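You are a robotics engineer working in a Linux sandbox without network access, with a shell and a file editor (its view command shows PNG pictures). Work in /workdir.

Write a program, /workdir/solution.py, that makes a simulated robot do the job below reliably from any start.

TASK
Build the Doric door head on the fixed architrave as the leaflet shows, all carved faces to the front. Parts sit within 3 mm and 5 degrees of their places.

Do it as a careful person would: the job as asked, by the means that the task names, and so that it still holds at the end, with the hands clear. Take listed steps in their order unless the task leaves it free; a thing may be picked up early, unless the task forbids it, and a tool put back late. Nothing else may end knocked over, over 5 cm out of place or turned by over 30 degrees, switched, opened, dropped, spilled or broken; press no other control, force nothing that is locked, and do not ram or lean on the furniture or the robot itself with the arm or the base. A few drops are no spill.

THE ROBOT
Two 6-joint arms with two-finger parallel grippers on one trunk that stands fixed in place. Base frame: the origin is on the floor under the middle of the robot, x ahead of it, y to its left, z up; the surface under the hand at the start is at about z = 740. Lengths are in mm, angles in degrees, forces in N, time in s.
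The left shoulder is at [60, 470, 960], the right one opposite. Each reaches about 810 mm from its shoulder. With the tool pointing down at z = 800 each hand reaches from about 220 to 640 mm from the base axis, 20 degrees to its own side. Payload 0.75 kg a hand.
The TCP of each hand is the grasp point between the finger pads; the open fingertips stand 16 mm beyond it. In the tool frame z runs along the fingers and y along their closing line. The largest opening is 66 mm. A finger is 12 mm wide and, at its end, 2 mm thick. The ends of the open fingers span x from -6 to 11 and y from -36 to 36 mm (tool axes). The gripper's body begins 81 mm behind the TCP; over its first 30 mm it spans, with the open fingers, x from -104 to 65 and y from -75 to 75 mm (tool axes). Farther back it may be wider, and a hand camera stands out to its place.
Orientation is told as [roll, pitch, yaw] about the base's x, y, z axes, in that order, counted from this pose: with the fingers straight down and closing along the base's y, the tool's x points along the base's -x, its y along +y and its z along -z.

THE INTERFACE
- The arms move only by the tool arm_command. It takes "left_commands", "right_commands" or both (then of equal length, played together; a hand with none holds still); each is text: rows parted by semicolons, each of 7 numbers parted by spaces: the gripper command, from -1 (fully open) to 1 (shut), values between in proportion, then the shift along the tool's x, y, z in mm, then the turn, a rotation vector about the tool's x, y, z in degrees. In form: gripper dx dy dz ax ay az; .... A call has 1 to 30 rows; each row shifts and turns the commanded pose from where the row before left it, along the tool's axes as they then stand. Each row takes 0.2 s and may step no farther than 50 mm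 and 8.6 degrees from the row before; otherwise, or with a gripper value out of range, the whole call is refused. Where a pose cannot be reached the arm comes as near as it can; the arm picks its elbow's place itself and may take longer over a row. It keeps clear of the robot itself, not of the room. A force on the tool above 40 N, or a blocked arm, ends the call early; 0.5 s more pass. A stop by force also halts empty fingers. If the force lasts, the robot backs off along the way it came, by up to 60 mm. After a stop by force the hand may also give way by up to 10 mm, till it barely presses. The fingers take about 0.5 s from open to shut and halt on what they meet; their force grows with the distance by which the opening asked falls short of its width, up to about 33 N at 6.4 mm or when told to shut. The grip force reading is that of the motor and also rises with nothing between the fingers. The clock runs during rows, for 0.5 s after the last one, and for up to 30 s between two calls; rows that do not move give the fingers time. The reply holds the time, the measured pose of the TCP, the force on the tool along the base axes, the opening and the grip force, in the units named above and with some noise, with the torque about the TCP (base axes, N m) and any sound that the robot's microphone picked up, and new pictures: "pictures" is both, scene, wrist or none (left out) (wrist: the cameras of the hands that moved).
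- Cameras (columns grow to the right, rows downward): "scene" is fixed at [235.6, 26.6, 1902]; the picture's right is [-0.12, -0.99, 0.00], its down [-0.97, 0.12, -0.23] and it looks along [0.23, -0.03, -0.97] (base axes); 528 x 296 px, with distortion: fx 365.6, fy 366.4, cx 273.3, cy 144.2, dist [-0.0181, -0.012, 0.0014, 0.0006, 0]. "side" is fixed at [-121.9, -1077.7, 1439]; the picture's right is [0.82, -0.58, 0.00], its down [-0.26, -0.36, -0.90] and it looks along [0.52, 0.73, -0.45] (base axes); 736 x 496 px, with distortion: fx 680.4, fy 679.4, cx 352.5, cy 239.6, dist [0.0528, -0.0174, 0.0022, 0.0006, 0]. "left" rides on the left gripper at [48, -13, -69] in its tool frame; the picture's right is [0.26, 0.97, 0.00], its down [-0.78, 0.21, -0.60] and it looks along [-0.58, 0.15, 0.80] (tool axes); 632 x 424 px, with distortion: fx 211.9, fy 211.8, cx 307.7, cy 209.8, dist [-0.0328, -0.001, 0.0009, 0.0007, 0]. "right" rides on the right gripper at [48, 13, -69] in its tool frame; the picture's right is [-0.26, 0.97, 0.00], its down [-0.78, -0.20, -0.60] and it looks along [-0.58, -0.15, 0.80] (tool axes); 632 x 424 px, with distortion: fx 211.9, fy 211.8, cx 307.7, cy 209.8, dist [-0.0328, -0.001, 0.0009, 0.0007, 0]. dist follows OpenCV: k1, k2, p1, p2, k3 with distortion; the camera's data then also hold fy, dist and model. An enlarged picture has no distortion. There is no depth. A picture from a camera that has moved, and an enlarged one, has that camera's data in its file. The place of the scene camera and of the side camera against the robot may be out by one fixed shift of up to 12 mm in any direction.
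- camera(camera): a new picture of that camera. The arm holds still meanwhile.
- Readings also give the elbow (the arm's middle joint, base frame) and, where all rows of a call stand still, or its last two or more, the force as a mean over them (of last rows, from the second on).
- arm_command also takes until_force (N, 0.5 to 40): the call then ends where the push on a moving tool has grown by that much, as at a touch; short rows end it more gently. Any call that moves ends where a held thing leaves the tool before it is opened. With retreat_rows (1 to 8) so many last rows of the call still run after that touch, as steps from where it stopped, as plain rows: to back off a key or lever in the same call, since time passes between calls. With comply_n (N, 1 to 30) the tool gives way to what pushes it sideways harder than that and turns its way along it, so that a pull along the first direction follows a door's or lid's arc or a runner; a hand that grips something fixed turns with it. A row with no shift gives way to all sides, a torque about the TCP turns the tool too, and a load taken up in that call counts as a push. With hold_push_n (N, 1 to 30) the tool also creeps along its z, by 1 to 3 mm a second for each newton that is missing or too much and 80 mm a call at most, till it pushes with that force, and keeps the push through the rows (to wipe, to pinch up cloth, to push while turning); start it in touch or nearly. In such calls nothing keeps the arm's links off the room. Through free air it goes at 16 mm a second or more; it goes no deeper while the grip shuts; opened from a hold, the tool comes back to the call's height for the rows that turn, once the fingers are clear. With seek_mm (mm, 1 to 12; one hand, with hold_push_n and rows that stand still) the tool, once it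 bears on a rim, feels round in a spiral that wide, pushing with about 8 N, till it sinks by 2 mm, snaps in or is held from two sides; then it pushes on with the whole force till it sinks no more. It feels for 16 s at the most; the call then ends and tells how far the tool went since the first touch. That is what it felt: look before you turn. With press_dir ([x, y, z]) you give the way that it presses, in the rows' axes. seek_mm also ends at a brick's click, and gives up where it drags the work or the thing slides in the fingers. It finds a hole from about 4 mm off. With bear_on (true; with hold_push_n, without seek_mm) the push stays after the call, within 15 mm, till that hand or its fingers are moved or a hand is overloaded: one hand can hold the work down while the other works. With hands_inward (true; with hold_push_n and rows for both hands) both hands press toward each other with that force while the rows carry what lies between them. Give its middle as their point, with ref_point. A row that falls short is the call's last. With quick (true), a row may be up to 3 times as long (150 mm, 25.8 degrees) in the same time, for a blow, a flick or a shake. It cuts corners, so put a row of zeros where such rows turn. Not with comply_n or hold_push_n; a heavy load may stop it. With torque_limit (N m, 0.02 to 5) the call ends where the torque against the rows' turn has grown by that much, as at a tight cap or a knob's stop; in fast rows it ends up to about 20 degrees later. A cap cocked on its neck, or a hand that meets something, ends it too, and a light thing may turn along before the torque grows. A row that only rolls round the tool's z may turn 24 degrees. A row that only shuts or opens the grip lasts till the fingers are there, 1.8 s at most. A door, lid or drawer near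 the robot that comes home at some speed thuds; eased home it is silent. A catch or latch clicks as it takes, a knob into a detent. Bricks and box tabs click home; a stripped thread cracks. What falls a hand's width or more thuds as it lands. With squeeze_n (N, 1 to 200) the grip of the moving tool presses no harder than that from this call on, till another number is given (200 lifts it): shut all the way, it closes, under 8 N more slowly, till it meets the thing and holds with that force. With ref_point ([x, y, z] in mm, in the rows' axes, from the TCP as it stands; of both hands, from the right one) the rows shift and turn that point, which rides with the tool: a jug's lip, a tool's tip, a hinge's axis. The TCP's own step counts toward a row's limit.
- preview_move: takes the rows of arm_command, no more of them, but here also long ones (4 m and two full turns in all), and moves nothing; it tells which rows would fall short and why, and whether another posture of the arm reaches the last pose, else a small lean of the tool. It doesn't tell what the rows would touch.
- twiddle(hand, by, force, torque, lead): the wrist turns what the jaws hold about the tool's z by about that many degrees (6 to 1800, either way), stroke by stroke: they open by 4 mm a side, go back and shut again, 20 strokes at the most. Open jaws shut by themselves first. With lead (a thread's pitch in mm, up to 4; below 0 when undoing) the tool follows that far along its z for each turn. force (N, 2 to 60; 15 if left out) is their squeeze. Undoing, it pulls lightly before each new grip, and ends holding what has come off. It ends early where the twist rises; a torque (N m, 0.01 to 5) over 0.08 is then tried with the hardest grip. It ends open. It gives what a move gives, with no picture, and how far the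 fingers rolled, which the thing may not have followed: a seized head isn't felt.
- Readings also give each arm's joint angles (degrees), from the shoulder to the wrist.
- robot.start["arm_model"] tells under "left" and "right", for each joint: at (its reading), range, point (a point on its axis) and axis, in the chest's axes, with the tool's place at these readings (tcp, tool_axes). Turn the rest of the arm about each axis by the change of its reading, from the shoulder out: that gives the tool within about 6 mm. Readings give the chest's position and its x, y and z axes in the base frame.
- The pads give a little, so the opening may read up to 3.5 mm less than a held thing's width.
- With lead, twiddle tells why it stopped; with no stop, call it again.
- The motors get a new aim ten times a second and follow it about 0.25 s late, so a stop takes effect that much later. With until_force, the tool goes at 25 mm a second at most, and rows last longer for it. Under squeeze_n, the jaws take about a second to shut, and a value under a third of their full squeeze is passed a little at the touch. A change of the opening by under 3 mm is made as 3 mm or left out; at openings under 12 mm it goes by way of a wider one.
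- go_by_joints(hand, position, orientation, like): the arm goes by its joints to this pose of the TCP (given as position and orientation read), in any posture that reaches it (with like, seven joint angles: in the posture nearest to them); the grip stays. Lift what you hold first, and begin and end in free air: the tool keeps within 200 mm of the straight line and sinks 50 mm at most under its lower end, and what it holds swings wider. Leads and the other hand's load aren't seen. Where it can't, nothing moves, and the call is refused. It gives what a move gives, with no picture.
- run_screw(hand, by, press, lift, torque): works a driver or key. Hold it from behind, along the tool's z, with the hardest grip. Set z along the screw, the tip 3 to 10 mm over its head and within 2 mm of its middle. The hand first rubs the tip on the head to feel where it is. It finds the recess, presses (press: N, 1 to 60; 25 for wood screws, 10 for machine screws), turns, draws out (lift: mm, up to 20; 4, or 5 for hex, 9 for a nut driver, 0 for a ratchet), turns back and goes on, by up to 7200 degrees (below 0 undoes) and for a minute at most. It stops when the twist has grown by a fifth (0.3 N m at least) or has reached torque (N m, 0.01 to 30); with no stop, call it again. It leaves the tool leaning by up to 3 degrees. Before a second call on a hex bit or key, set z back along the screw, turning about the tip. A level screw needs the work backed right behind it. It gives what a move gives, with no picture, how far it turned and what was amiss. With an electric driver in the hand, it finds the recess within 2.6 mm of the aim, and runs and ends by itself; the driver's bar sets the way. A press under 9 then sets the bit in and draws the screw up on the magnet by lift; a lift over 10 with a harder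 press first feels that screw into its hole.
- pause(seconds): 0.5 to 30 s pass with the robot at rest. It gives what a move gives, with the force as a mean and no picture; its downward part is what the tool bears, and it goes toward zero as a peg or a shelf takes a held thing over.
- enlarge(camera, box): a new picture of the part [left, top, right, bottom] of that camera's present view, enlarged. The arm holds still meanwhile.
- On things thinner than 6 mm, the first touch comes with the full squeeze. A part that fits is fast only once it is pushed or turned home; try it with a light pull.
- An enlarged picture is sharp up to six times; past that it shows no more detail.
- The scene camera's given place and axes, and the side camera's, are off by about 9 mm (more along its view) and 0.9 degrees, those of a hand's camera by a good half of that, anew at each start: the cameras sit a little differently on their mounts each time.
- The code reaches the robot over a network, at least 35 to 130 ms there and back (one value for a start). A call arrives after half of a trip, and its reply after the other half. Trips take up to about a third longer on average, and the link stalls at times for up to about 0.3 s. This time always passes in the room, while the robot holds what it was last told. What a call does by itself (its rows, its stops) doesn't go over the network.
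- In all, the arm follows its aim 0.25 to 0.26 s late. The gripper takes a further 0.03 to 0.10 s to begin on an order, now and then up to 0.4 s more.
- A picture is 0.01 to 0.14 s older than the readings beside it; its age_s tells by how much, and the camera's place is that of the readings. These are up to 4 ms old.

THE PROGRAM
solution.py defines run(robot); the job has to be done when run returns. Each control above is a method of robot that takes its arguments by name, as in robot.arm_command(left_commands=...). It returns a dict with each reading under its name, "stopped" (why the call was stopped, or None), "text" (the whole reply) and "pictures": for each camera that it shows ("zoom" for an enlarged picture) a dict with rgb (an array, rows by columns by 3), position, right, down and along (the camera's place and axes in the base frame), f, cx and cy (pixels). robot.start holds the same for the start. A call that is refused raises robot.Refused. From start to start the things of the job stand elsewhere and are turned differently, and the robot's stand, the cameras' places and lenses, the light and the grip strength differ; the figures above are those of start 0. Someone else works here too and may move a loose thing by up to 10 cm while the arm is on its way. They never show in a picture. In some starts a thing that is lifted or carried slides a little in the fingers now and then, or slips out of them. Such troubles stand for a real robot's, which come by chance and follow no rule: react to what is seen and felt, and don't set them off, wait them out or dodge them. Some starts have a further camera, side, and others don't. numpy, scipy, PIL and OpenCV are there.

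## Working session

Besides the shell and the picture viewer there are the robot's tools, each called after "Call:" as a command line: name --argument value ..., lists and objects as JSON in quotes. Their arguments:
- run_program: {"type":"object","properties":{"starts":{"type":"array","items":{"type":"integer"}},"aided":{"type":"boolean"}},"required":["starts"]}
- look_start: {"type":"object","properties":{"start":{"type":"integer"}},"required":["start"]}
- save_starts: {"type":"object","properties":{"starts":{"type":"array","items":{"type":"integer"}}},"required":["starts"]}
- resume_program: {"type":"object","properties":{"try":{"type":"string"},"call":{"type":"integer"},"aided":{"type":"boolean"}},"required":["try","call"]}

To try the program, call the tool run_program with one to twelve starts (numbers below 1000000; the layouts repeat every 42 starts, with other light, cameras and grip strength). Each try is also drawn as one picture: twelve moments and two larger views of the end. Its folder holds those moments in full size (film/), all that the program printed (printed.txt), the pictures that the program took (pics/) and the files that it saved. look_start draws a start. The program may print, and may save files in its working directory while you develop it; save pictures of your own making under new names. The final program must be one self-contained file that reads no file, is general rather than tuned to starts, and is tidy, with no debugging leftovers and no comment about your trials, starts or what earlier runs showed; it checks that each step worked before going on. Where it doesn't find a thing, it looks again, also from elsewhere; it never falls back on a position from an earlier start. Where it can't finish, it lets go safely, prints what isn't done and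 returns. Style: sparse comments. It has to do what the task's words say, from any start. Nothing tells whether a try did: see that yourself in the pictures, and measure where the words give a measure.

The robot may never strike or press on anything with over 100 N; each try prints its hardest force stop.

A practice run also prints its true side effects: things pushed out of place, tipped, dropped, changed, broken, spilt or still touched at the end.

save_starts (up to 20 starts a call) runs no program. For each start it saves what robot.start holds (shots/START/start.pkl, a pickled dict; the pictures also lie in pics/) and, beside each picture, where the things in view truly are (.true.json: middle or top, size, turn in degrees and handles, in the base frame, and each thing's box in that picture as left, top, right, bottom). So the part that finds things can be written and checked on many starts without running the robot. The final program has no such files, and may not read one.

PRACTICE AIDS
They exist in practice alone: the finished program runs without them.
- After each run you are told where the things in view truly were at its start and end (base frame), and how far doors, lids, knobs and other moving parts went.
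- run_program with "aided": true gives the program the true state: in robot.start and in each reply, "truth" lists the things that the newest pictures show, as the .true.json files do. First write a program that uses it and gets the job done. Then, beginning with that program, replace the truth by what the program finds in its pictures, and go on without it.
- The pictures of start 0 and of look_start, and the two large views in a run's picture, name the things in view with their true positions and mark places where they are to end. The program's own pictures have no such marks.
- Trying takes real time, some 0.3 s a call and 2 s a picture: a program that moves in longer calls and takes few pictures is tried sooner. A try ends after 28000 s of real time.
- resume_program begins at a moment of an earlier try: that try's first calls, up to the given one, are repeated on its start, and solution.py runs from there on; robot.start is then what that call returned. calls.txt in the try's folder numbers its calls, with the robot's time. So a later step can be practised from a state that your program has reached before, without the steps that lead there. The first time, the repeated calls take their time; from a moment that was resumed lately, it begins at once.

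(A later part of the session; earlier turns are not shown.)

```bash
cd /workdir; cat src/arms.py src/notes.py
```

```text
from vision import *
from notes import *


# ---------------------------------------------------------------- the arms: calibration and control

PAD = vec(2, 0, 8)


class Setback(Exception):
    """A step didn't work; the state has to be looked at afresh."""


class Arm:
    """One arm. Its true tool pose is base * chain(readings + offsets), learnt from what its camera sees."""
    OPEN = 66.0
    FRICTION = vec(0.13, 0.84, 0.32, 0.18, 0.12, 0.11)
    # joint offsets, camera mount, base, and joint errors that hold only near one posture
    DOUBT = np.r_[1.2, 1.2, 1.2, 2, 2, 2.5, [5] * 3, [0.5] * 3, 16, 16, 2, 0.3, 0.3, 1, 0.05, 0.08, 0.1, 0.12, 0.12, 0.12]

    def __init__(self, name, start):
        self.name, self.side = name, 1 if name == 'left' else -1
        self.chain = Chain(vec(*start['arm_model'][name]['point'][1]) + np.round(start['chest position']))
        self.x, self.cov = np.zeros(24), np.diag(self.DOUBT ** 2)
        self.opening, self.known_aim, self.parked = self.OPEN, False, False
        self.held = self.hold = self.release = None
        self.q = self.aim = None
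        self.read(start)
        self.lens = inv(self.chain.tool(self.q)) @ camera_pose(start['pictures'][name])
        self.aim, self.bias, self.heading = self.q.copy(), np.zeros(6), np.zeros(6)

    def read(self, reply):
        roll, pitch, yaw = reply[self.name + '_orientation']
        q = self.chain.joints(pose(rz(yaw) @ ry(pitch) @ rx(roll) @ DOWN, reply[self.name + '_position']))
        if self.q is not None:
            self.forget(np.exp(-(np.abs(q - self.q).max() / 25) ** 2))
        self.q, self.gap, self.angles = q, reply[self.name + '_finger_gap'], reply[self.name + '_joint angles']

    def forget(self, keep):
        scale = np.r_[np.ones(18), np.full(6, keep)]
        self.x, self.cov = self.x * scale, self.cov * np.outer(scale, scale) + np.diag((1 - scale ** 2) * self.DOUBT ** 2)

    def base(self):
        return nudge(np.eye(4), self.x[12:18], self.chain.shoulder)

    def tool(self, q=None):
        return self.base() @ self.chain.tool((self.q if q is None else q) + self.x[:6] + self.x[18:])

    def joints(self, T):
        return self.chain.joints(inv(self.base()) @ T) - self.x[:6] - self.x[18:]

    def mount(self):
        return nudge(self.lens, self.x[6:12], self.lens[:3, 3])

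    def expect(self, q):
        """The camera's pose at these readings, its covariance and its slope against the calibration."""
        T = self.tool(q)
        C = T @ self.mount()
        J = self.chain.jacobian(q + self.x[:6], apply(inv(self.base()), C[:3, 3]))
        base = np.eye(6)
        base[:3, 3:] = np.cross(np.eye(3), C[:3, 3] - self.chain.shoulder).T * RAD
        H = np.hstack([J, np.kron(np.eye(2), T[:3, :3]), base, J])
        return C, H @ self.cov @ H.T + spread(0.15, 0.05), H

    def learn(self, q, seen, seen_cov):
        C, S, H = self.expect(q)
        gain = self.cov @ H.T @ np.linalg.inv(S)
        change = gain @ offset(seen, C, C[:3, 3])
        self.x = self.x + change
        self.cov = self.cov - gain @ (S - seen_cov) @ gain.T + np.diag((0.04 * change) ** 2 + (0.002 * self.DOUBT) ** 2)

    def sag(self, q):
        _, points, _ = self.chain.frames(q)
        elbow, wrist = norm((points[2:4] - points[0])[:, :2])
        return vec(0, -0.0013 * elbow - 0.0018 * wrist, -0.0017 * (wrist - elbow), 0, 0, 0)

    def lead(self, path):
        """The aims that draw the joints along a path against their friction."""
        aims, last = [], self.q.copy()
        for q in path:
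            moves = np.abs(q - last) > 0.02
            self.heading = np.where(moves, np.sign(q - last), self.heading)
            last = np.where(moves, q, last)
            aims.append(q + self.bias + self.sag(q) + self.heading * self.FRICTION)
        return aims

    def note_lag(self, share):
        """Whatever a joint trails its aim by, beyond its sag and friction, is put down to bias."""
        self.bias = self.bias + share * (self.aim - self.q - self.sag(self.q) - self.heading * self.FRICTION - self.bias)

    def correction(self, error, about, weights):
        """Joint changes for a small error; joints that would have to turn round are left out where they can be."""
        J, e = weights @ self.chain.jacobian(self.q, about), weights @ error
        best = (e @ e, np.zeros(6))
        for used in product((0, 1), repeat=6):
            A = J * used
            d = np.linalg.solve(A.T @ A + 0.3 * np.eye(6), A.T @ e)
            slop = (0.03 + 0.15 * self.FRICTION * (d * self.heading < 0)) * norm(A, 0)
            cost = norm(A @ d - e) ** 2 + slop @ slop
            if cost < best[0]:
                best = (cost, d)
        return best[1]

    def rows(self, aims):
        rows, T = [], self.chain.tool(self.aim)
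        for aim in aims:
            step = inv(T) @ self.chain.tool(aim)
            T = T @ step
            rows.append(' '.join('%.4f' % v for v in (1 - 2 * self.opening / self.OPEN, *step[:3, 3], *rotvec(step[:3, :3]))))
        return ';'.join(rows)


class Arms:
    def __init__(self, robot):
        self.robot = robot
        self.both = [Arm(name, robot.start) for name in ('left', 'right')]

    def read(self, reply):
        for arm in self.both:
            arm.read(reply)
            if arm.held:
                arm.held.T = arm.tool() @ arm.hold
        return reply

    def take_aim(self, arm):
        """Makes the robot's commanded pose a known one again; for free air only."""
        if not arm.known_aim:
            aim = arm.q + arm.sag(arm.q)
            T = arm.chain.tool(aim)
            R = T[:3, :3] @ DOWN
            turns = vec(np.arctan2(R[2, 1], R[2, 2]), -np.arcsin(R[2, 0]), np.arctan2(R[1, 0], R[0, 0])) / RAD
            try:
                self.read(self.robot.go_by_joints(hand=arm.name, position=T[:3, 3].tolist(), orientation=turns.tolist(),
                                                  like=list(arm.angles)))
            except self.robot.Refused:
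                return
            arm.aim, arm.bias, arm.heading, arm.known_aim = aim, np.zeros(6), np.zeros(6), True

    def send(self, aims, rest=1, **options):
        """Plays equally long lists of joint aims, cut into rows that the robot takes."""
        paths = {arm: [arm.aim] for arm in aims}
        for step in zip(*aims.values()):
            n = 1
            for (arm, path), aim in zip(paths.items(), step):
                mm, deg = apart(arm.chain.tool(path[-1]), arm.chain.tool(aim))
                n = max(n, int(max(mm / 44, deg / 7.8, np.abs(aim - path[-1]).max() / 12)) + 1)
            for path, aim in zip(paths.values(), step):
                path += list(np.linspace(path[-1], aim, n + 1)[1:])
        paths = {arm: path[1:] + path[-1:] * rest for arm, path in paths.items()}
        for i in range(0, max(map(len, paths.values())), 30):
            rows = {arm.name + '_commands': arm.rows(path[i:i + 30]) for arm, path in paths.items()}
            reply = self.read(self.robot.arm_command(**rows, **options))
            for arm, path in paths.items():
                arm.aim = path[i:i + 30][-1]
            if reply['stopped']:
                for arm in paths:
                    arm.aim, arm.bias, arm.known_aim = arm.q + arm.sag(arm.q), np.zeros(6), False
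                raise Setback('a move was stopped: %s' % reply['stopped'])

    def follow(self, paths, rest=1, learn=1.0):
        self.send({arm: arm.lead(path) for arm, path in paths.items()}, rest)
        for arm in paths:
            arm.note_lag(learn)

    def glide(self, goals, step=12.0, **options):
        """Moves the tools along straight lines."""
        n = max(int(max(mm / step, deg / 6)) + 1 for mm, deg in (apart(arm.tool(), T) for arm, T in goals.items()))
        self.follow({arm: [arm.joints(blend(arm.tool(), T, (i + 1) / n)) for i in range(n)] for arm, T in goals.items()}, **options)

    def settle(self, goals, slack, turn, axes=None, points=None, tries=4):
        """Brings the tools to their goals within `slack` mm along the axes; tells by how many times that it missed."""
        for attempt in range(tries + 1):
            paths, worst = {}, 0
            for arm, T in goals.items():
                weights = np.kron(np.eye(2), (T[:3, :3] if axes is None else axes).T) / np.r_[slack, [turn] * 3][:, None]
                about = apply(arm.tool(), points[arm] if points else PAD)
                error = offset(T, arm.tool(), about)
                note('   settle', arm.name[0], error, np.abs(weights @ error).max())  #D
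                worst = max(worst, np.abs(weights @ error).max())
                if np.abs(weights @ error).max() > 1:
                    paths[arm] = [arm.q + 0.85 * arm.correction(error, about, weights)]
            if not paths or attempt == tries:
                return worst
            self.follow(paths)

    def grip(self, openings, wait=2):
        for arm, mm in openings.items():
            arm.opening = float(np.clip(mm, 0, arm.OPEN))
        self.send({arm: [arm.aim] for arm in openings}, wait)
import numpy as np,time
np.set_printoptions(suppress=True,precision=1,linewidth=200)
LOG={}
def note(*a):
    if 'f' in LOG: print(*[round(float(x),2) if isinstance(x,(float,np.floating)) else x for x in a],file=LOG['f'],flush=True)
def keep(*a,**k):
    if 'keep' in LOG: LOG['keep'](*a,**k)
```

```bash
cd /workdir; cat src/overhead.py src/planning.py
```

```text
from arms import *


# ---------------------------------------------------------------- the view from above

FAR_X, LEFT_Y, DEPTH = 1040, 700, 900


def overhead(robot, fix):
    """Enlarged scene pictures, stitched into a view straight down with one pixel to the millimetre."""
    data = robot.camera(camera='scene')['pictures']['scene']
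    wide = Picture(data)
    C = fix @ wide.given
    x, y, height = C[:3, 3] - TABLE_Z * UP
    axes = np.array([[0, -1, 0], [-1, 0, 0], [0, 0, -1.0]])
    K = np.array([[height, 0, LEFT_Y - y], [0, height, FAR_X - x], [0, 0, 1]])
    spots = np.array(list(product(range(200, 961, 20), range(-580, 581, 20), (TABLE_Z, TABLE_Z + 80))))
    uv = wide.project(apply(inv(C), spots))
    uv = uv[wide.inside(uv, 0)]
    tile, first = wide.size / 4, uv.min(0)
    views = [data]
    for cell in np.unique((uv - first) // (0.93 * tile), axis=0):
        corner = np.clip(first + 0.93 * tile * cell - 2, 0, wide.size - tile).astype(int)
        views.append(robot.enlarge(camera='scene', box=[*corner.tolist(), *(corner + tile).astype(int).tolist()])['pictures']['zoom'])
    rgb = np.zeros((DEPTH, 2 * LEFT_Y, 3), np.uint8)
    for v in views:
        k = np.array([[v['f'], 0, v['cx']], [0, v.get('fy', v['f']), v['cy']], [0, 0, 1]])
        warp = K @ axes @ (fix @ camera_pose(v))[:3, :3] @ np.linalg.inv(k)
        layer = cv2.warpPerspective(v['rgb'], warp, rgb.shape[1::-1], flags=cv2.INTER_CUBIC, borderMode=cv2.BORDER_REPLICATE)
        covers = cv2.warpPerspective(v['rgb'][..., 0] | 1, warp, rgb.shape[1::-1], flags=cv2.INTER_NEAREST) > 0
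        gain = np.median((rgb[covers][::50] + 1.0) / (layer[covers][::50] + 1.0), 0) if v is not data and covers.any() else 0.8
        rgb[covers] = np.clip(layer[covers] * gain, 1, 255)
    return Picture(dict(rgb=rgb, f=height, cx=K[0, 2], cy=K[1, 2], position=C[:3, 3], right=axes[0], down=axes[1], along=axes[2]))


RESTS = [np.eye(3), rx(90), rx(-90), rx(180), ry(90), ry(-90)]
TINTS = dict(leaflet=(0.06, 0.9), architrave=(0.08, 0.36), corona=(0.08, 0.3), band=(0.08, 0.3), crown=(0.3, 0.9),
             triglyph=(0.28, 0.9), panel=(0.07, 0.29), dentil=(0.24, 0.62))
LYING = spread((15, 15, 0.2), (0.2, 0.2, 15))


def laid(shape, R, spot):
    """The pose of a part turned by R that rests with its middle over a spot."""
    p = spot - R @ shape.middle
    p[2] = spot[2] - (shape.corners @ R[2]).min()
    return pose(R, p)


class TopView:
    """Finds parts in the view from above by their tint and outline; it works at half size."""

    def __init__(self, pic, C):
        self.pic, self.C = pic, C
        self.red = cv2.resize(pic.red - np.median(pic.red[150:750, 200:1200]), None, fx=0.5, fy=0.5, interpolation=cv2.INTER_AREA)
        green = ((np.abs(self.red) < 0.055) & (pic.rgb[::2, ::2, 1] > 0)).astype('u1')
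        _, labels, stats, _ = cv2.connectedComponentsWithStats(cv2.morphologyEx(green, cv2.MORPH_OPEN, np.ones((9, 9))))
        table = cv2.minAreaRect(hull2(np.argwhere(labels == 1 + stats[1:, 4].argmax())[:, ::-1]))
        self.spare = cv2.fillConvexPoly(np.zeros(green.shape, 'f4'), hull2(cv2.boxPoints(table)), 1)
        self.known = []

    def silhouette(self, body):
        uv = [(self.pic.project(apply(inv(self.C) @ body.T, piece)) - 0.5) / 2 for piece in body.shape.pieces]
        corner = np.floor(np.vstack(uv).min(0)).astype(int) - 3
        mask = np.zeros((np.ceil(np.vstack(uv).max(0)).astype(int) + 4 - corner)[::-1], 'u1')
        for points in uv:
            cv2.fillConvexPoly(mask, hull2(8 * (points - corner)), 1, shift=3)
        return mask, corner

    def claim(self, body):
        mask, corner = self.silhouette(body)
        self.spare *= 1 - cv2.warpAffine(cv2.dilate(mask, np.ones((3, 3))), np.c_[np.eye(2), corner], self.spare.shape[::-1])
        self.known.append(body)

    def tint(self, kind):
        lo, hi = TINTS[kind]
        return np.clip(np.minimum(self.red - lo, hi - self.red) / 0.03, -1, 1) * self.spare

    def slide(self, body, tint, reach):
        """The best place for a body within `reach` mm, and how well its silhouette suits there."""
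        mask, corner = self.silhouette(body)
        ring = cv2.dilate(mask, np.ones((5, 5))) - mask
        pattern, r = (mask / mask.sum() - 0.6 * ring / ring.sum()).astype('f4'), int(reach / 2)
        window = cv2.warpAffine(tint, np.c_[np.eye(2), r - corner], (mask.shape[1] + 2 * r, mask.shape[0] + 2 * r))
        _, score, _, (u, v) = cv2.minMaxLoc(cv2.matchTemplate(window, pattern, cv2.TM_CCORR))
        scale = 2 * (self.C[2, 3] - body.middle[2]) / self.pic.f[0]
        return score / 1.6, body.moved(at(scale * (r - v), scale * (r - u)) @ body.T)

    def refine(self, body, tint):
        if body.kind == 'leaflet':
            return self.slide(body, tint, 6)
        fit = Fit([self.pic], self.C, None, [body], {body: (body.T, LYING)}, self.known, (4, 3, 2, 1.2, 0.8, 0.8), 200)
        body = body.moved(fit.T[body])
        return max(self.slide(body, tint, 3)[0], 0) * fit.score, body

    def explain(self, kind, blob, tint, rests):
        """The pose of that kind of part that suits a blob best."""
        shape = SHAPES[kind]
        depth = cv2.distanceTransform(blob.astype('u1'), cv2.DIST_L2, 3)
        core = np.argwhere(depth > 0.75 * depth.max())
        v, u = core[norm(core - core.mean(0)).argmin()]
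        ray = unit(self.C[:3, :3] @ np.r_[(vec(2 * u, 2 * v) - self.pic.c) / self.pic.f, 1])
        spot = self.C[:3, 3] + ray * (TABLE_Z + shape.middle[2] - self.C[2, 3]) / ray[2]
        spot[2], size = TABLE_Z, norm(shape.hi - shape.lo)
        yaws = np.arange(-105, -74, 1.5) if kind in ('leaflet', 'architrave') else np.arange(0, 360, 2.5 if size > 200 else 12)
        tried = [self.slide(Body(kind, laid(shape, rz(yaw) @ R, spot)), tint, min(0.5 * size, 120)) for R in rests for yaw in yaws]
        tried.sort(key=lambda t: -t[0])
        picked = []
        for score, body in tried:
            if score > max(0.2, tried[0][0] - 0.2) and all(apart(body.T, other.T)[1] > 28 for other in picked):
                picked.append(body)
        results = [self.refine(self.slide(body, tint, 10)[1], tint) for body in picked[:4 + 4 * len(rests)]]
        return max(((score * (1 if body.T[2, 2] > 0.9 else 0.9), body) for score, body in results), default=(0, None), key=lambda r: r[0])

    def find(self, kind, count, tumbled=False):
        """Up to `count` parts of a kind among what is not yet claimed."""
        sizes = np.sort(SHAPES[kind].hi - SHAPES[kind].lo)
        rests = RESTS[:1 if not tumbled else 4 if sizes[2] > 200 else 6]
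        found, results = [], {}
        while len(found) < count:
            tint = self.tint(kind)
            _, labels, stats, _ = cv2.connectedComponentsWithStats(cv2.morphologyEx((tint > 0).astype('u1'), cv2.MORPH_OPEN, np.ones((4, 4))))
            blobs = {tuple(s): labels == i for i, s in enumerate(stats) if i and 4 * s[4] > 0.3 * sizes[0] * sizes[2 if sizes[2] > 200 else 1]}
            results = {key: results.get(key) or self.explain(kind, blob, tint, rests) for key, blob in blobs.items()}
            score, body = max(results.values(), default=(0, None), key=lambda r: r[0])
            if score < 0.17:
                break
            note('  found', kind, score, body.middle, rotvec(body.T[:3, :3]))  #D
            self.claim(body)
            found.append(body)
            results = {key: r for key, r in results.items() if r[1] is None or norm(r[1].middle - body.middle) > 2 * sizes[2]}
        return found
from overhead import *


# ---------------------------------------------------------------- room for the hand

def lattice(xs, ys, zs):
    return np.array(list(product(xs, ys, zs)), float)


def finger_points():
    points = []
    for z in (16, 12, 8, 3, -3, -10, -18, -27, -36, -45, -58):
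        s = min((16 - z) / 60, 1)
        xs = np.linspace(-4 - 24 * s, 10 + 18 * s, 3 + int(4 * s))
        points += [(x, 0, z) for x in xs] + [(x, 2 + 24 * s, z) for x in xs[::2]]
    return np.array(points)


FINGER, LENS = finger_points(), vec(48, 0, -69)
PALM = np.vstack([lattice(np.linspace(-36, 30, 6), np.linspace(-78, 78, 12), [-69]), lattice([-36, 30], np.linspace(-78, 78, 9), [-102]),
                  lattice([35, 48, 62], [-27, -13, 0, 13, 27], [-68, -80, -93]),
                  lattice(np.linspace(-119, -59, 5), [-24, -8, 8, 24], [-87, -137]), lattice([-119], [-24, 0, 24], [-112]),
                  *(np.c_[circle(0, 0, 42, 10), np.full(10, z)] for z in (-125, -160, -200, -240))])


def hand_points(opening):
    one = FINGER + (0, opening / 2, 0)
    return np.vstack([one, one * (1, -1, 1), PALM])


class Obstacles:
    """Upright boxes over the footprints of things; all that lies under a top counts as solid."""

    def __init__(self, bodies, fixtures=()):
        rows = []
        for corners in [apply(b.T, piece) for b in bodies for piece in b.shape.pieces] + list(fixtures):
            (x, y), (a, b), turn = cv2.minAreaRect(corners[:, :2].astype('f4'))
            rows.append((x, y, a / 2, b / 2, np.cos(turn * RAD), np.sin(turn * RAD), corners[:, 2].max()))
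        self.boxes = np.array(rows, 'f4').reshape(-1, 7)

    def plus(self, bodies):
        more = Obstacles(bodies)
        more.boxes = np.vstack([self.boxes, more.boxes])
        return more

    def clearance(self, P, most=30.0):
        """The least distance of each set of points (..., n, 3) from the boxes."""
        flat = P.reshape(-1, 3).astype('f4')
        best = np.full(len(flat), most, 'f4')
        lo, hi = flat.min(0) - most, flat.max(0) + most
        for x, y, a, b, c, s, top in self.boxes:
            wx, wy = abs(c) * a + abs(s) * b, abs(s) * a + abs(c) * b
            if top > lo[2] and x + wx > lo[0] and x - wx < hi[0] and y + wy > lo[1] and y - wy < hi[1]:
                i = np.flatnonzero(flat[:, 2] < top + most)
                dx, dy, dz = flat[i, 0] - x, flat[i, 1] - y, flat[i, 2] - top
                d = np.array([np.abs(c * dx + s * dy) - a, np.abs(c * dy - s * dx) - b, dz])
                best[i] = np.minimum(best[i], np.sqrt((np.maximum(d, 0) ** 2).sum(0)) + np.minimum(d.max(0), 0))
        return best.reshape(P.shape[:-1]).min(-1)


# ---------------------------------------------------------------- grasps

def pinches(axis, width, centres, risk, angles, play=6.0, skews=(0,)):
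    """Grasps that close along an axis of a part, with the pads at the centres, turned about that axis by the angles.

    With a skew the fingers come askew by so many degrees, and turn the standing part as they shut.
    """
    e, start = np.eye(3)[axis], -UP if axis < 2 else vec(0, 1, 0)
    rows = []
    for centre, angle, flip, skew in product(centres, angles, (1, -1), skews):
        z = rot(angle * e) @ start
        T = pose(np.array([np.cross(flip * e, z), flip * e, z]).T, centre) @ at(*-PAD)
        rows.append((T, nudge(T, vec(0, 0, 0, 0, 0, skew), vec(*centre)), width, min(width + 2 * play, Arm.OPEN), risk + abs(skew) / 20))
    return rows


class Grasps:
    """Tool poses in a part's frame when holding and when taking it, with width, opening to come with, and risk."""

    def __init__(self, *groups):
        self.T, self.taking, self.width, self.opening, self.risk = (np.array(c, float) for c in zip(*sum(groups, [])))
        self.points = np.array([np.vstack([hand_points(opening), hand_points(width)[:2 * len(FINGER)]])
                                for opening, width in zip(self.opening, self.width)], 'f4')

    def distrust(self, g):
        P = apply(self.taking, PALM[::25])
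        self.risk += 1.5 * np.exp(-(norm(P - P[g]).mean(1) / 30) ** 2)

    def blindness(self, shape):
        """The risk that comes of the camera's standing too steeply over the part to see its foot."""
        eye = apply(self.T, LENS[None])[:, 0]
        beside = np.maximum(eye - shape.hi, shape.lo - eye)[:, :2].max(1)
        return np.maximum(28 - np.arctan2(beside, eye[:, 2]) / RAD, 0) / 3

    def costs(self, arm, body, obstacles, lift=0.0, least=1.1, taking=False):
        """How awkward each grasp is for a part that is also to be held `lift` mm higher."""
        tools = body.T @ (self.taking if taking else self.T)
        q = np.array([arm.joints(raised(tools, h)) for h in (0, lift)])
        usable = arm.chain.allows(q).all(0) & (tools[:, 2, 2] < -0.2)
        if taking and body.T[2, 2] < 0.9:
            usable &= (self.taking == self.T).all((1, 2))
        i = np.flatnonzero(usable)
        P = apply(tools[i].astype('f4'), self.points[i])
        above = P[..., 2].min(1, initial=np.inf) > TABLE_Z + least + 0.7
        i, P, cost = i[above], P[above], np.full(len(tools), np.inf)
        if len(i):
            q, (blades, palm, shut) = q[:, i], np.split(P, [2 * len(FINGER), -2 * len(FINGER)], 1)
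            around = obstacles.plus([body])
            room = np.min([around.clearance(blades, 10), 0.6 * around.clearance(palm, 16), obstacles.clearance(shut, 10) + 1], 0)
            strain = (np.maximum(55 - q[..., 2].min(0), 0) / 12) ** 2 + np.maximum(25 - q[..., 4].min(0), 0) / 6
            strain += np.maximum(np.abs(q[0, :, 5]) - 110, 0) / 60 + np.maximum(np.abs(q[0, :, 3]) - 90, 0) / 30
            cost[i] = np.where(room > least, self.risk[i] + strain + 1.5 * (1 + tools[i, 2, 2]) + 5 / np.maximum(room, 1), np.inf)
        return cost


def held_as(arm):
    return Grasps([(inv(arm.hold), inv(arm.hold), arm.gap, arm.release, 0)])


ROUND, TILTS = np.arange(0, 360, 10), np.arange(-60, 61, 5)
GRASPS = dict(
    triglyph=Grasps(pinches(0, 52, [(0, -7, 53), (0, 7, 53)], 0.3, ROUND), pinches(0, 52, [(0, 0, 33)], 0.6, ROUND),
                    pinches(1, 40, [(0, 0, 53), (0, 0, 33)], 0.3, ROUND), pinches(1, 40, [(-15, 0, 53), (15, 0, 53)], 0.6, TILTS)),
    panel=Grasps(pinches(1, 33, [(0, 0.6, 50)], 0.9, np.arange(-75, 76, 5)),
                 pinches(1, 33, [(x, 0.6, 42) for x in (-8, 0, 8)], 0.4, np.arange(-75, 76, 5)),
                 pinches(1, 33, [(0, 0.6, 32.5)], 0.6, ROUND),
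                 pinches(1, 28.1, [(x, 3.05, 57.5) for x in (-23, 23)], 1.2, np.arange(-75, 76, 5), 8),
                 pinches(1, 33, [(0, 0.6, 42)], 1.0, (-60, -50, -40, -30, 30, 40, 50, 60), 16, (-45, -35, -25, -15, 15, 25, 35, 45)),
                 pinches(0, 61.1, [(0, 15, 32.5), (0, 17.5, 32.5), (0, -14, 32.5), (0, -15.8, 32.5)], 5.0, ROUND)),
    dentil=Grasps(pinches(0, 28, [(0, -13, 15)], 0, np.arange(-60, 66, 5), 5), pinches(0, 28, [(0, -4, 11)], 0.7, ROUND, 5),
                  pinches(1, 27.5, [(0, -4.05, 15), (0, -4.05, 11)], 0.7, ROUND, 5),
                  pinches(2, 22.3, [(0, -7, 11.15), (0, -3, 11.15)], 0.7, ROUND, 5),
                  pinches(0, 28, [(0, -9, 14)], 2.5, TILTS[::2], 10, (-30, -15, 15, 30)),
                  pinches(1, 27.5, [(0, -4.05, 14)], 3.0, TILTS[::2], 10, (-30, -15, 15, 30))))


def board_grasps(kind, width, z):
    """For one hand near the middle, and for two at the ends, where the cameras had best look past the ends."""
    half = SHAPES[kind].hi[0]
    GRASPS[kind] = Grasps(*(pinches(1, width, [(x, 0, z)], (x / 20) ** 2, TILTS) for x in range(-45, 46, 15)))
    ends = Grasps(pinches(1, width, [(s * (half - d), 0, z) for s in (-1, 1) for d in (20, 35, 50)], 0, TILTS))
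    ends.risk += np.maximum(half + 50 - np.abs(apply(ends.T, LENS[None])[:, 0, 0]), 0) / 15
    return ends


BOARDS = dict(band=board_grasps('band', 42, 26), corona=board_grasps('corona', 58, 13.5), crown=board_grasps('crown', 57.3, 20))


# ---------------------------------------------------------------- paths

def ease(t):
    t = np.clip(t, 0, 1)
    return t * t * (3 - 2 * t)


def lifted(arm, T, by):
    """The tool so much higher, and drawn in as far as its reach then demands."""
    wrist = T[:3, 3] - T[:3, 2] * Chain.HAND - apply(arm.base(), arm.chain.shoulder)
    out = np.sqrt(max(max(norm(wrist), 585) ** 2 - (wrist[2] + by) ** 2, 1))
    return at(*wrist[:2] * min(out / norm(wrist[:2]) - 1, 0), by) @ T


STEPS = np.linspace(0, 1, 41)
ACROSS, ARCH = ease((STEPS - 0.12) / 0.76), ease(STEPS / 0.3) * ease((1 - STEPS) / 0.3)
HEIGHTS = (0, 15, 30, 50, 75, 100, 130, 165, 200)


def timed(arms, tools, P, obstacles, top_step=44):
    """Joint paths through the tool poses, slow at both ends; None unless they are in reach and keep the points P clear."""
    q = np.array([arm.joints(T) for arm, T in zip(arms, tools)])
    jumps = np.abs(np.diff(q, axis=1)).max((0, 2))
    if jumps.max() > 25 or not arms[0].chain.allows(q[:, 4:-4], 8).all():
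        return None
    room = np.minimum(obstacles.clearance(P), P[..., 2].min(1) - TABLE_Z)
    gone = [norm(P - P[i]).mean(1) for i in (0, -1)]
    if (room < np.minimum(20, np.minimum(room[0] + 0.15 * gone[0], room[-1] + 0.15 * gone[1]) - 2)).any():
        return None
    pace = np.maximum(norm(np.diff(P, axis=0)).max(1) / np.minimum(12 + 0.4 * np.minimum(*gone)[1:], top_step), jumps / 10)
    clock = np.r_[0, np.cumsum(pace + 1e-6)]
    ticks = np.linspace(0, clock[-1], int(clock[-1]) + 2)[1:]
    return {arm: list(np.array([np.interp(ticks, clock, joint) for joint in path.T]).T) for arm, path in zip(arms, q)}


def route(arm, start, end, obstacles, points, heights=HEIGHTS):
    """A joint path that rises as little as it needs to keep the points (tool frame) clear; None if there is none."""
    by_joints = [arm.tool(start + k * (end - start)) for k in ACROSS]
    upright = [pose(blend(by_joints[0], by_joints[-1], k)[:3, :3], T[:3, 3]) for k, T in zip(ACROSS, by_joints)]
    ways = [by_joints] if not arm.held else [upright] if arm.held.kind in BOARDS else [upright, by_joints]
    for height, plain in product(heights, ways):
        tools = np.array([lifted(arm, T, height * h) for T, h in zip(plain, ARCH)])
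        paths = timed([arm], [tools], apply(tools, points), obstacles)
        if paths:
            return paths[arm]
    return None


def shared_route(arms, goal, obstacles):
    """The same for a board that both hands hold."""
    body = arms[0].held
    points = np.vstack([body.shape.P[::12]] + [apply(inv(arm.hold), hand_points(arm.gap)) for arm in arms])
    starts = [arm.tool() @ arm.hold for arm in arms]
    lead = np.abs(goal[2, 3] - starts[0][2, 3]) * (ease(STEPS / 0.5) - ACROSS)[::1 if goal[2, 3] > starts[0][2, 3] else -1]
    for height in HEIGHTS:
        poses = [np.array([raised(blend(T, goal, k), h) for k, h in zip(ACROSS, lead + height * ARCH)]) for T in starts]
        paths = timed(arms, [T @ inv(arm.hold) for arm, T in zip(arms, poses)], apply(poses[0], points), obstacles, 20)
        if paths:
            return paths
    return None
```

```bash
cd /workdir; cat src/world.py src/job.py
```

```text
from planning import *


# ---------------------------------------------------------------- what stands where

COUNTS = dict(triglyph=4, panel=3, band=1, dentil=8, corona=1, crown=1)
ENTRY = dict(triglyph=12.0, panel=FRIEZE_H, band=12.0, dentil=BAND_H - SLOT_Z, corona=9.0, crown=9.0)
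STOPS = dict(panel=(0, 10, 20, 28, 36, 44), dentil=(0, 6))
HALF_TURN = pose(rz(180))
TWO_FACED = ('triglyph', 'corona', 'crown')


class World(Arms):
    """The poses of all things, kept up to date from the scene camera and the hands' cameras."""

    def __init__(self, robot):
        super().__init__(robot)
        self.fix, self.frame, self.bodies, self.sight = np.eye(4), None, [], None

    def parts(self, kind):
        return [b for b in self.bodies if b.kind == kind]

    def seated(self, kind, index=0):
        return next((b for b in self.parts(kind) if b.seat == index), None)

    def seat_pose(self, kind, index=0, ideal=False):
        def under(other, k=0):
            body = None if ideal else self.seated(other, k)
            return body.T if body else self.seat_pose(other, k, True)

        if kind == 'triglyph':
            return self.frame.T @ at(TENONS[index], 0, FRIEZE_Z)
        if kind == 'panel':
            a, b = (apply(inv(self.frame.T) @ under('triglyph', index + k), vec(x, 0, 0)) for k, x in ((0, 22), (1, -22)))
            return self.frame.T @ pose(rz((b - a)[1] / (b - a)[0] / RAD), np.r_[(a + b)[:2] / 2, FRIEZE_Z])
        if kind == 'band':
            return self.frame.T @ at(0, BAND_Y, FRIEZE_Z + FRIEZE_H)
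        if kind == 'dentil':
            return under('band') @ at(SLOTS[index], -21.4, SLOT_Z)
        return under('band') @ at(0, CORONA_Y, BAND_H) if kind == 'corona' else under('corona') @ at(0, CROWN_Y, CORONA_H)

    def obstacles(self, arms, without=None):
        fixtures = [apply(self.both[0].base(), box(-200, 188, -700, 700, 0, 836))]
        for arm in self.both:
            (x, y, _), side = arm.chain.shoulder, arm.side
            fixtures.append(apply(arm.base(), box(x - 100, x + 100, y - 100, y + 100, 0, 1020)))
            if arm not in arms:
                fixtures.append(apply(arm.base(), box(x - 100, x + 85, 120 * side, y, 0, 1350)))
        return Obstacles([b for b in self.bodies if b is not without and all(b is not arm.held for arm in arms)], fixtures)

    def first_survey(self):
        pic = overhead(self.robot, self.fix)
        C = pic.given
        for again in (False, True):
            view = TopView(pic, C)
            found = [b for kind in TINTS for b in view.find(kind, COUNTS.get(kind, 1))]
            parts = [b for b in found if b.kind != 'leaflet']
            if len(parts) < 5 or not any(b.kind == 'architrave' for b in parts):
                raise Setback('the architrave and its parts are not to be seen')
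            priors = {b: (b.T, spread((80, 80, 0.2), (0.2, 0.2, 80))) for b in parts}
            fit = Fit([pic], C, (pic.given, spread((6, 6, 16), 0.7)), parts, priors, (), (6, 5, 4, 3, 2, 1.5, 1, 0.8)[4 * again:], 150)
            C = fit.C
            note('scene', offset(C, pic.given, C[:3, 3]), fit.score)  #D
        self.fix, self.bodies = C @ inv(pic.given) @ self.fix, found
        self.frame = self.parts('architrave')[0]
        for b in parts:
            b.T = laid(b.shape, rz(rotvec(fit.T[b][:3, :3])[2]), np.r_[apply(fit.T[b], b.shape.middle)[:2], TABLE_Z])
        for b in parts:
            self.tell_front(b, pic, C)
        keep('survey', pic, C, found)  #D

    def survey(self):
        """Finds the loose parts anew that are no longer where they were."""
        pic = overhead(self.robot, self.fix)
        view = TopView(pic, pic.given)
        for b in self.bodies:
            if b.perched or b.kind not in COUNTS:
                view.claim(b)
        for b in [b for kind in TINTS if kind in COUNTS for b in self.parts(kind) if not b.perched]:
            score, now = view.refine(b, view.tint(b.kind))
            mm, deg = apart(b.T, now.T)
            note('  still', b.kind, score, mm, deg)  #D
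            if score > 0.25 and mm < 6 and deg < 10:
                b.T = now.T if mm > 1.5 or deg > 2 else b.T
                view.claim(b)
            else:
                self.bodies.remove(b)
        for kind in TINTS:
            for b in view.find(kind, COUNTS.get(kind, 1) - len(self.parts(kind)), kind in COUNTS):
                self.bodies.append(b)
                self.tell_front(b, pic, pic.given)
        keep('survey', pic, pic.given, self.bodies)  #D

    def tell_front(self, body, pic, C):
        """A carved face is taken to look towards the robot until pictures tell otherwise."""
        if body.kind == 'crown':
            view = TopView(pic, C)
            ways = [view.slide(body.moved(T), view.tint('crown'), 4)[0] for T in (body.T, body.T @ HALF_TURN)]
            body.T, body.facing = body.T @ HALF_TURN if ways[1] > ways[0] else body.T, 400 * abs(ways[1] - ways[0])
            note('   facing crown', ways)  #D
        elif body.kind in TWO_FACED:
            if body.T[:2, 1] @ body.T[:2, 3] < 0:
                body.T = body.T @ HALF_TURN
            body.facing = 4.0
            self.refit(body, [pic], C, [b for b in self.bodies if b is not body], spread((3, 3, 0.1), (0.1, 0.1, 3)))

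    def all_in_place(self):
        """Whether the scene camera shows no bare table where a loose part should lie."""
        pic = Picture(self.robot.camera(camera='scene')['pictures']['scene'])

        def redness(P):
            uv = pic.project(apply(inv(self.fix @ pic.given), P))
            return sample(pic.red, uv[None])[0][pic.inside(uv)]

        table = np.percentile(redness(lattice(range(240, 800, 20), range(-500, 500, 20), [TABLE_Z])), 30)
        for b in self.bodies:
            if b.seat is None and b.kind in COUNTS:
                reach = max(b.shape.hi[0] - 40, 0)
                red = redness(apply(b.T, b.shape.middle + np.outer((-1.15, 0, 1.15), (reach, 0, 0)))) - table
                if (red < 0.06).any():
                    note('MOVED', b.kind, b.middle, 100 * red)  #D
                    return False
        return True

    def refit(self, body, pics, C, others, cov, guesses=(), sigmas=(3, 2, 1.3, 0.8)):
        """Fits one body anew, also turned round if its faces can be mistaken."""
        def fitted(T):
            guess = body.moved(T)
            return Fit(pics, C, None, [guess], {guess: (T, cov)}, others, sigmas)

        fit = max(map(fitted, [body.T, *guesses]), key=lambda f: f.support)
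        if body.kind in TWO_FACED and body.facing < 30 and fit.score > 0.15:
            other = fitted(fit.bodies[0].T @ HALF_TURN)
            body.facing += fit.support - other.support
            note('   facing', body.kind, fit.support, other.support, body.facing)  #D
            if body.facing < 0:
                fit, body.facing = other, -body.facing
        note('  refit', body.kind, fit.score, int(sum(fit.count.values())), offset(fit.bodies[0].T, body.T, body.middle))  #D
        if fit.score > 0.2:
            body.T = fit.bodies[0].T
        return fit

    def look(self, arm, focus=None, skip=None):
        """Corrects the arm's calibration by the things that its camera sees; `focus` points get an enlarged picture."""
        pics = [Picture(self.robot.camera(camera=arm.name)['pictures'][arm.name])]
        wide = pics[0]
        arm.q = arm.chain.joints(wide.given @ inv(arm.lens))
        C, doubt, _ = arm.expect(arm.q)
        if focus is not None:
            uv = np.clip(wide.project(apply(inv(C), focus)), 0, wide.size)
            size = np.round(wide.size * max(((np.ptp(uv, axis=0) + 30) / wide.size).max(), 0.3))
            corner = np.clip(np.round((uv.min(0) + uv.max(0) - size) / 2), 0, wide.size - size)
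            if size[0] < 0.8 * wide.size[0]:
                pics.append(Picture(self.robot.enlarge(camera=arm.name, box=np.r_[corner, corner + size].astype(int).tolist())['pictures']['zoom']))
        if arm.held:
            arm.held.T = arm.tool() @ arm.hold
        marks = [b for b in self.bodies if b.kind != 'leaflet' and b is not skip and all(b is not a.held for a in self.both)]
        others = [b for b in self.bodies if b not in marks] + [f for a in self.both for f in fingers(a.tool(), a.gap)]
        priors = {b: (b.T, spread((0.9, 0.9, 0.1), (0.2, 0.2, 1.0))) if b.seat is None else
                  (self.seat_pose(b.kind, b.seat, True), spread((0.3, 0.3, 0.15), 0.3 if b.kind not in BOARDS else (0.05, 0.2, 0.08)))
                  for b in marks if b is not self.frame}
        d = np.sqrt(np.diag(doubt))
        blur = wide.f[0] * np.hypot(d[:3].max() / 250, d[3:].max() * RAD)
        starts = [C]
        if blur > 2.5:
            starts += rough_poses(wide, C, marks, others, 2.2 * blur + 6, d[3:].max() * vec(-1.6, -0.8, 0, 0.8, 1.6), d[:3].max() * vec(-1.2, 0, 1.2))
        sigmas = (5, 4, 3, 2.2, 1.5, 1) if blur > 2.5 else (2.5, 1.6, 1.0, 0.8)
        fit = max((Fit([wide], start, (C, doubt), marks, priors, others, sigmas, 150) for start in starts), key=lambda f: f.support)
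        if len(pics) > 1 or blur > 2.5:
            fit = Fit(pics, fit.C, (C, doubt), marks, priors, others, (2, 1.4, 1.0, 0.8), 300)
        good = fit.score > 0.25 and fit.support > 5
        note('  look', arm.name[0], 'blur', blur, 'score', fit.score, int(sum(fit.count.values())), offset(fit.C, C, C[:3, 3]),
             [b.kind[0] + '%.0f' % (100 * fit.scores[b]) for b in marks if fit.count[b] > 30 and fit.scores[b] < 0.25])  #D
        if good:
            arm.learn(arm.q, fit.C, fit.cov[:6, :6])
            for b in marks:
                if b.seat is not None and fit.count[b] > 100:
                    b.T = fit.T[b]
        self.sight = pics, arm.tool() @ arm.mount()
        keep('look', pics, self.sight[1], self.bodies, arm)  #D
        return good

    def inspect(self, body, cov, guesses=()):
        """Fits a body to the pictures of the last look; tells how well it fits."""
        others = [b for b in self.bodies if b is not body] + [f for a in self.both for f in fingers(a.tool(), a.gap)]
        pics, C = self.sight
        fit = self.refit(body, pics[:1], C, others, cov, guesses)
        if len(pics) > 1 and fit.score > 0.2:
            fit = self.refit(body, pics, C, others, cov, (), (2, 1.4, 1.0, 0.8))
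        keep('inspect', pics, C, [body], others)  #D
        return fit.score

    def miss(self, body, index, spot=(0, 0, 0)):
        """How far, against what is allowed, the last look shows a spot of a part from its seat; infinite if it isn't seen."""
        seat, last = self.seat_pose(body.kind, index), body.T
        guesses = [raised(seat, h) for h in np.arange(3, ENTRY[body.kind] + 3, 4)] + [last, raised(last, -4)]
        body.T = seat
        score = self.inspect(body, spread(2, 2), guesses)
        e = offset(body.T, seat, apply(seat, vec(*spot)))
        note('  MISS', body.kind, index, score, e)  #D
        if score < 0.25:
            body.T = last
            return np.inf
        return max(norm(e[:3]) / 2.2, norm(e[3:]) / 4)
from handling import *
from scipy.optimize import linear_sum_assignment


# ---------------------------------------------------------------- the job

class Job(Hands):
    REGRASP = 7.0

    def costs_at(self, body, T, obstacles, lift=40, grasps=None, taking=False):
        return np.array([(grasps or GRASPS[body.kind]).costs(arm, body.moved(T), obstacles, lift, taking=taking) for arm in self.both])

    def start_costs(self, body):
        return self.costs_at(body, body.T, self.obstacles(self.both, body), taking=True)

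    def seat_costs(self, body, index):
        seat, obstacles = self.seat_pose(body.kind, index), self.obstacles(self.both, body)
        costs = [self.costs_at(body, raised(seat, stop), obstacles, ENTRY[body.kind] + 12 - stop) + stop / (25 if stop > 6 else 3)
                 for stop in STOPS.get(body.kind, (0,))]
        return np.min(costs, 0) + GRASPS[body.kind].blindness(body.shape)

    def stands(self, body, rests, obstacles):
        """Poses in which a part could be put down on a free spot of the table."""
        for R, x, y, yaw in product(rests, (275, 350, 430), (-260, -130, 0, 130, 260), range(0, 360, 30)):
            T = laid(body.shape, rz(yaw) @ R, vec(x, y, TABLE_Z))
            if obstacles.clearance(apply(T, body.shape.P[::40])) > 22:
                yield T

    def detour(self, body, start, finish):
        """The cheapest first grasp and stand from which the part can be seated after one or two regrasps."""
        obstacles = self.obstacles(self.both, body)
        poses, costs = [], []
        for rests in (RESTS[:1], RESTS[1:]):
            more = list(self.stands(body, rests, obstacles))
            poses, costs = poses + more, costs + [self.costs_at(body, T, obstacles) for T in more]
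            table, onward = np.array(costs), finish
            for _ in range(2):
                by_stand = table + (table + onward).min((1, 2), keepdims=True) + self.REGRASP
                onward = by_stand.min(0)
                if np.isfinite((start + onward).min()):
                    side, g = np.unravel_index((start + onward).argmin(), start.shape)
                    return (start + onward).min(), side, g, poses[by_stand[:, side, g].argmin()]
        return np.inf, None, None, None

    def advance(self, kind):
        """Seats one more part of a kind, or brings it nearer to that."""
        loose = [b for b in self.parts(kind) if b.seat is None]
        loose = [b for b in loose if b.perched] or loose
        seats = [i for i in range(COUNTS[kind]) if not self.seated(kind, i)]
        starts, ends = [self.start_costs(b) for b in loose], [self.seat_costs(loose[0], i) for i in seats]
        direct = np.array([[(start + end).min() for end in ends] for start in starts])
        staged = np.add.outer(*([min(c.min(), 50) for c in costs] for costs in (starts, ends))) + self.REGRASP + 5
        best = np.minimum(direct, staged)
        i, j = min(zip(*linear_sum_assignment(best)), key=lambda p: best[p] - ends[p[1]].min())
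        body, stand = loose[i], None
        side, g = np.unravel_index((starts[i] + ends[j]).argmin(), ends[j].shape)
        if direct[i, j] > staged[i, j] - 3:
            cost, *choice = self.detour(body, starts[i], ends[j])
            if cost < direct[i, j]:
                side, g, stand = choice
            elif np.isinf(direct[i, j]):
                raise Setback('no grasp is found for a %s' % kind)
        note('PLAN', kind, seats[j], direct[i, j], staged[i, j], starts[i][side, g], ends[j][side, g], stand is not None)  #D
        self.move(body, GRASPS[kind], {self.both[side]: g}, stand, seats[j])

    def make_room(self):
        """Moves a dentil off that would be hard to take beside the growing work; False if there is none."""
        built = [Body(k, self.seat_pose(k, i, True)) for k in ('band', 'dentil') for i in range(COUNTS[k])]
        later = Obstacles([self.frame] + built)
        for body in self.parts('dentil'):
            if body.seat is None and self.costs_at(body, body.T, later, taking=True).min() > 4:
                obstacles, start = self.obstacles(self.both, body).plus(built), self.start_costs(body)
                plans = [(start + self.costs_at(body, T, obstacles) + sum(apart(T, body.T)) / 50, T)
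                         for T in self.stands(body, [max(RESTS, key=lambda R: R[2] @ body.T[2, :3])], obstacles) if T[0, 3] > 330]
                costs, stand = min(plans, key=lambda p: p[0].min(), default=(start + np.inf, None))
                if np.isfinite(costs.min()):
                    side, g = np.unravel_index(costs.argmin(), costs.shape)
                    self.move(body, GRASPS['dentil'], {self.both[side]: g}, stand)
                    return True
        return False

    def advance_board(self, kind):
        """Seats a board with both hands, or lays it down with one where both can take it."""
        body, ends = self.parts(kind)[0], BOARDS[kind]
        obstacles, seat = self.obstacles(self.both, body), self.seat_pose(kind)
        finish = self.costs_at(body, seat, obstacles, ENTRY[kind] + 16, ends)
        costs = finish + self.costs_at(body, body.T, obstacles, 40, ends)
        note('PLAN', kind, costs.min(1), finish.min(1))  #D
        if (costs.min(1) < finish.min(1) + 8).all():
            return self.move(body, ends, dict(zip(self.both, costs.argmin(1))), seat=0)
        start, plans = self.costs_at(body, body.T, obstacles), []
        for x, y in product(range(255, 440, 15), range(-90, 91, 45)):
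            T = laid(body.shape, self.frame.T[:3, :3], vec(x, seat[1, 3] + y, TABLE_Z))
            room = obstacles.clearance(apply(T, body.shape.P[::20]))
            if room > 10:
                one = start + self.costs_at(body, T, obstacles)
                two = (finish + self.costs_at(body, T, obstacles, 40, ends)).min(1).sum()
                plans.append((one.min() + two + 30 / room + abs(y) / 100, *np.unravel_index(one.argmin(), one.shape), T))
        cost, side, g, stand = min(plans, key=lambda p: p[0], default=(np.inf, 0, 0, 0))
        if np.isinf(cost):
            raise Setback('no grasp is found for the %s' % kind)
        self.move(body, GRASPS[kind], {self.both[side]: g}, stand)

    def move(self, body, grasps, chosen, stand=None, seat=None):
        arms = list(chosen)
        try:
            if not self.pick(body, grasps, chosen):
                return
            for arm in arms:
                self.check_hold(arm)
            if stand is not None:
                return self.put_down(arms, stand)
            self.carry(arms, raised(self.seat_pose(body.kind, seat), ENTRY[body.kind] + 13))
            self.insert(arms, seat)
        except Setback:
            for g in chosen.values():
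                grasps.distrust(g)
            raise

    def set_aside(self, arms):
        """Puts what the hands hold down on a free spot."""
        body = arms[0].held
        self.lift_clear(arms)
        obstacles, grasps = self.obstacles(arms), [held_as(arm) for arm in arms]
        rest = max(RESTS, key=lambda R: R[2] @ body.T[2, :3])
        options = [(sum(g.costs(arm, body.moved(T), obstacles, 30, 0)[0] for arm, g in zip(arms, grasps)) + apart(T, body.T)[1] / 30, T)
                   for T in self.stands(body, [rest], obstacles)]
        cost, T = min(options, key=lambda o: o[0], default=(np.inf, None))
        if np.isinf(cost):
            raise Setback('there is no place for the %s' % body.kind)
        self.put_down(arms, T)

    def clear_hands(self):
        holders = [arm for arm in self.both if arm.held]
        if holders and all(arm.gap > 12 for arm in holders):
            self.set_aside(holders)
        elif holders:
            self.bodies.remove(holders[0].held)
        for arm in self.both:
            arm.held = None
            if not arm.parked:
                arm.bias = np.zeros(6)
                self.grip({arm: max(arm.opening, arm.gap + 8)})
                self.rise([arm], 60)
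        for arm in self.both:
            if not arm.parked:
                self.park(arm)

    def audit(self):
        """Looks at the seated parts from the front."""
        for arm in self.both:
            parts = [b for b in self.bodies if b.seat is not None and arm.side * (b.middle[1] - self.frame.T[1, 3]) > -40]
            spot = apply(self.frame.T, vec(-110 * arm.side, -20, 120))
            self.watch(arm, spot)
            self.look(arm, apply(self.frame.T, lattice((0, -220 * arm.side), (-40,), (50, 200))))
            for b in parts:
                self.miss(b, b.seat, (-160 * arm.side * (b.kind in BOARDS), 0, 0))

    def step(self):
        """Does the next thing that is to be done; False when nothing is left."""
        kind = next((k for k, n in COUNTS.items() if not all(self.seated(k, i) for i in range(n))), None)
        if kind is None:
            return False
        if not self.all_in_place():
            raise Setback('a part has been moved')
        if not any(b.seat is None for b in self.parts(kind)):
            raise Setback('a %s is missing' % kind)
        if kind in BOARDS:
            self.advance_board(kind)
        elif kind == 'dentil' or not self.make_room():
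            self.advance(kind)
        return True
```

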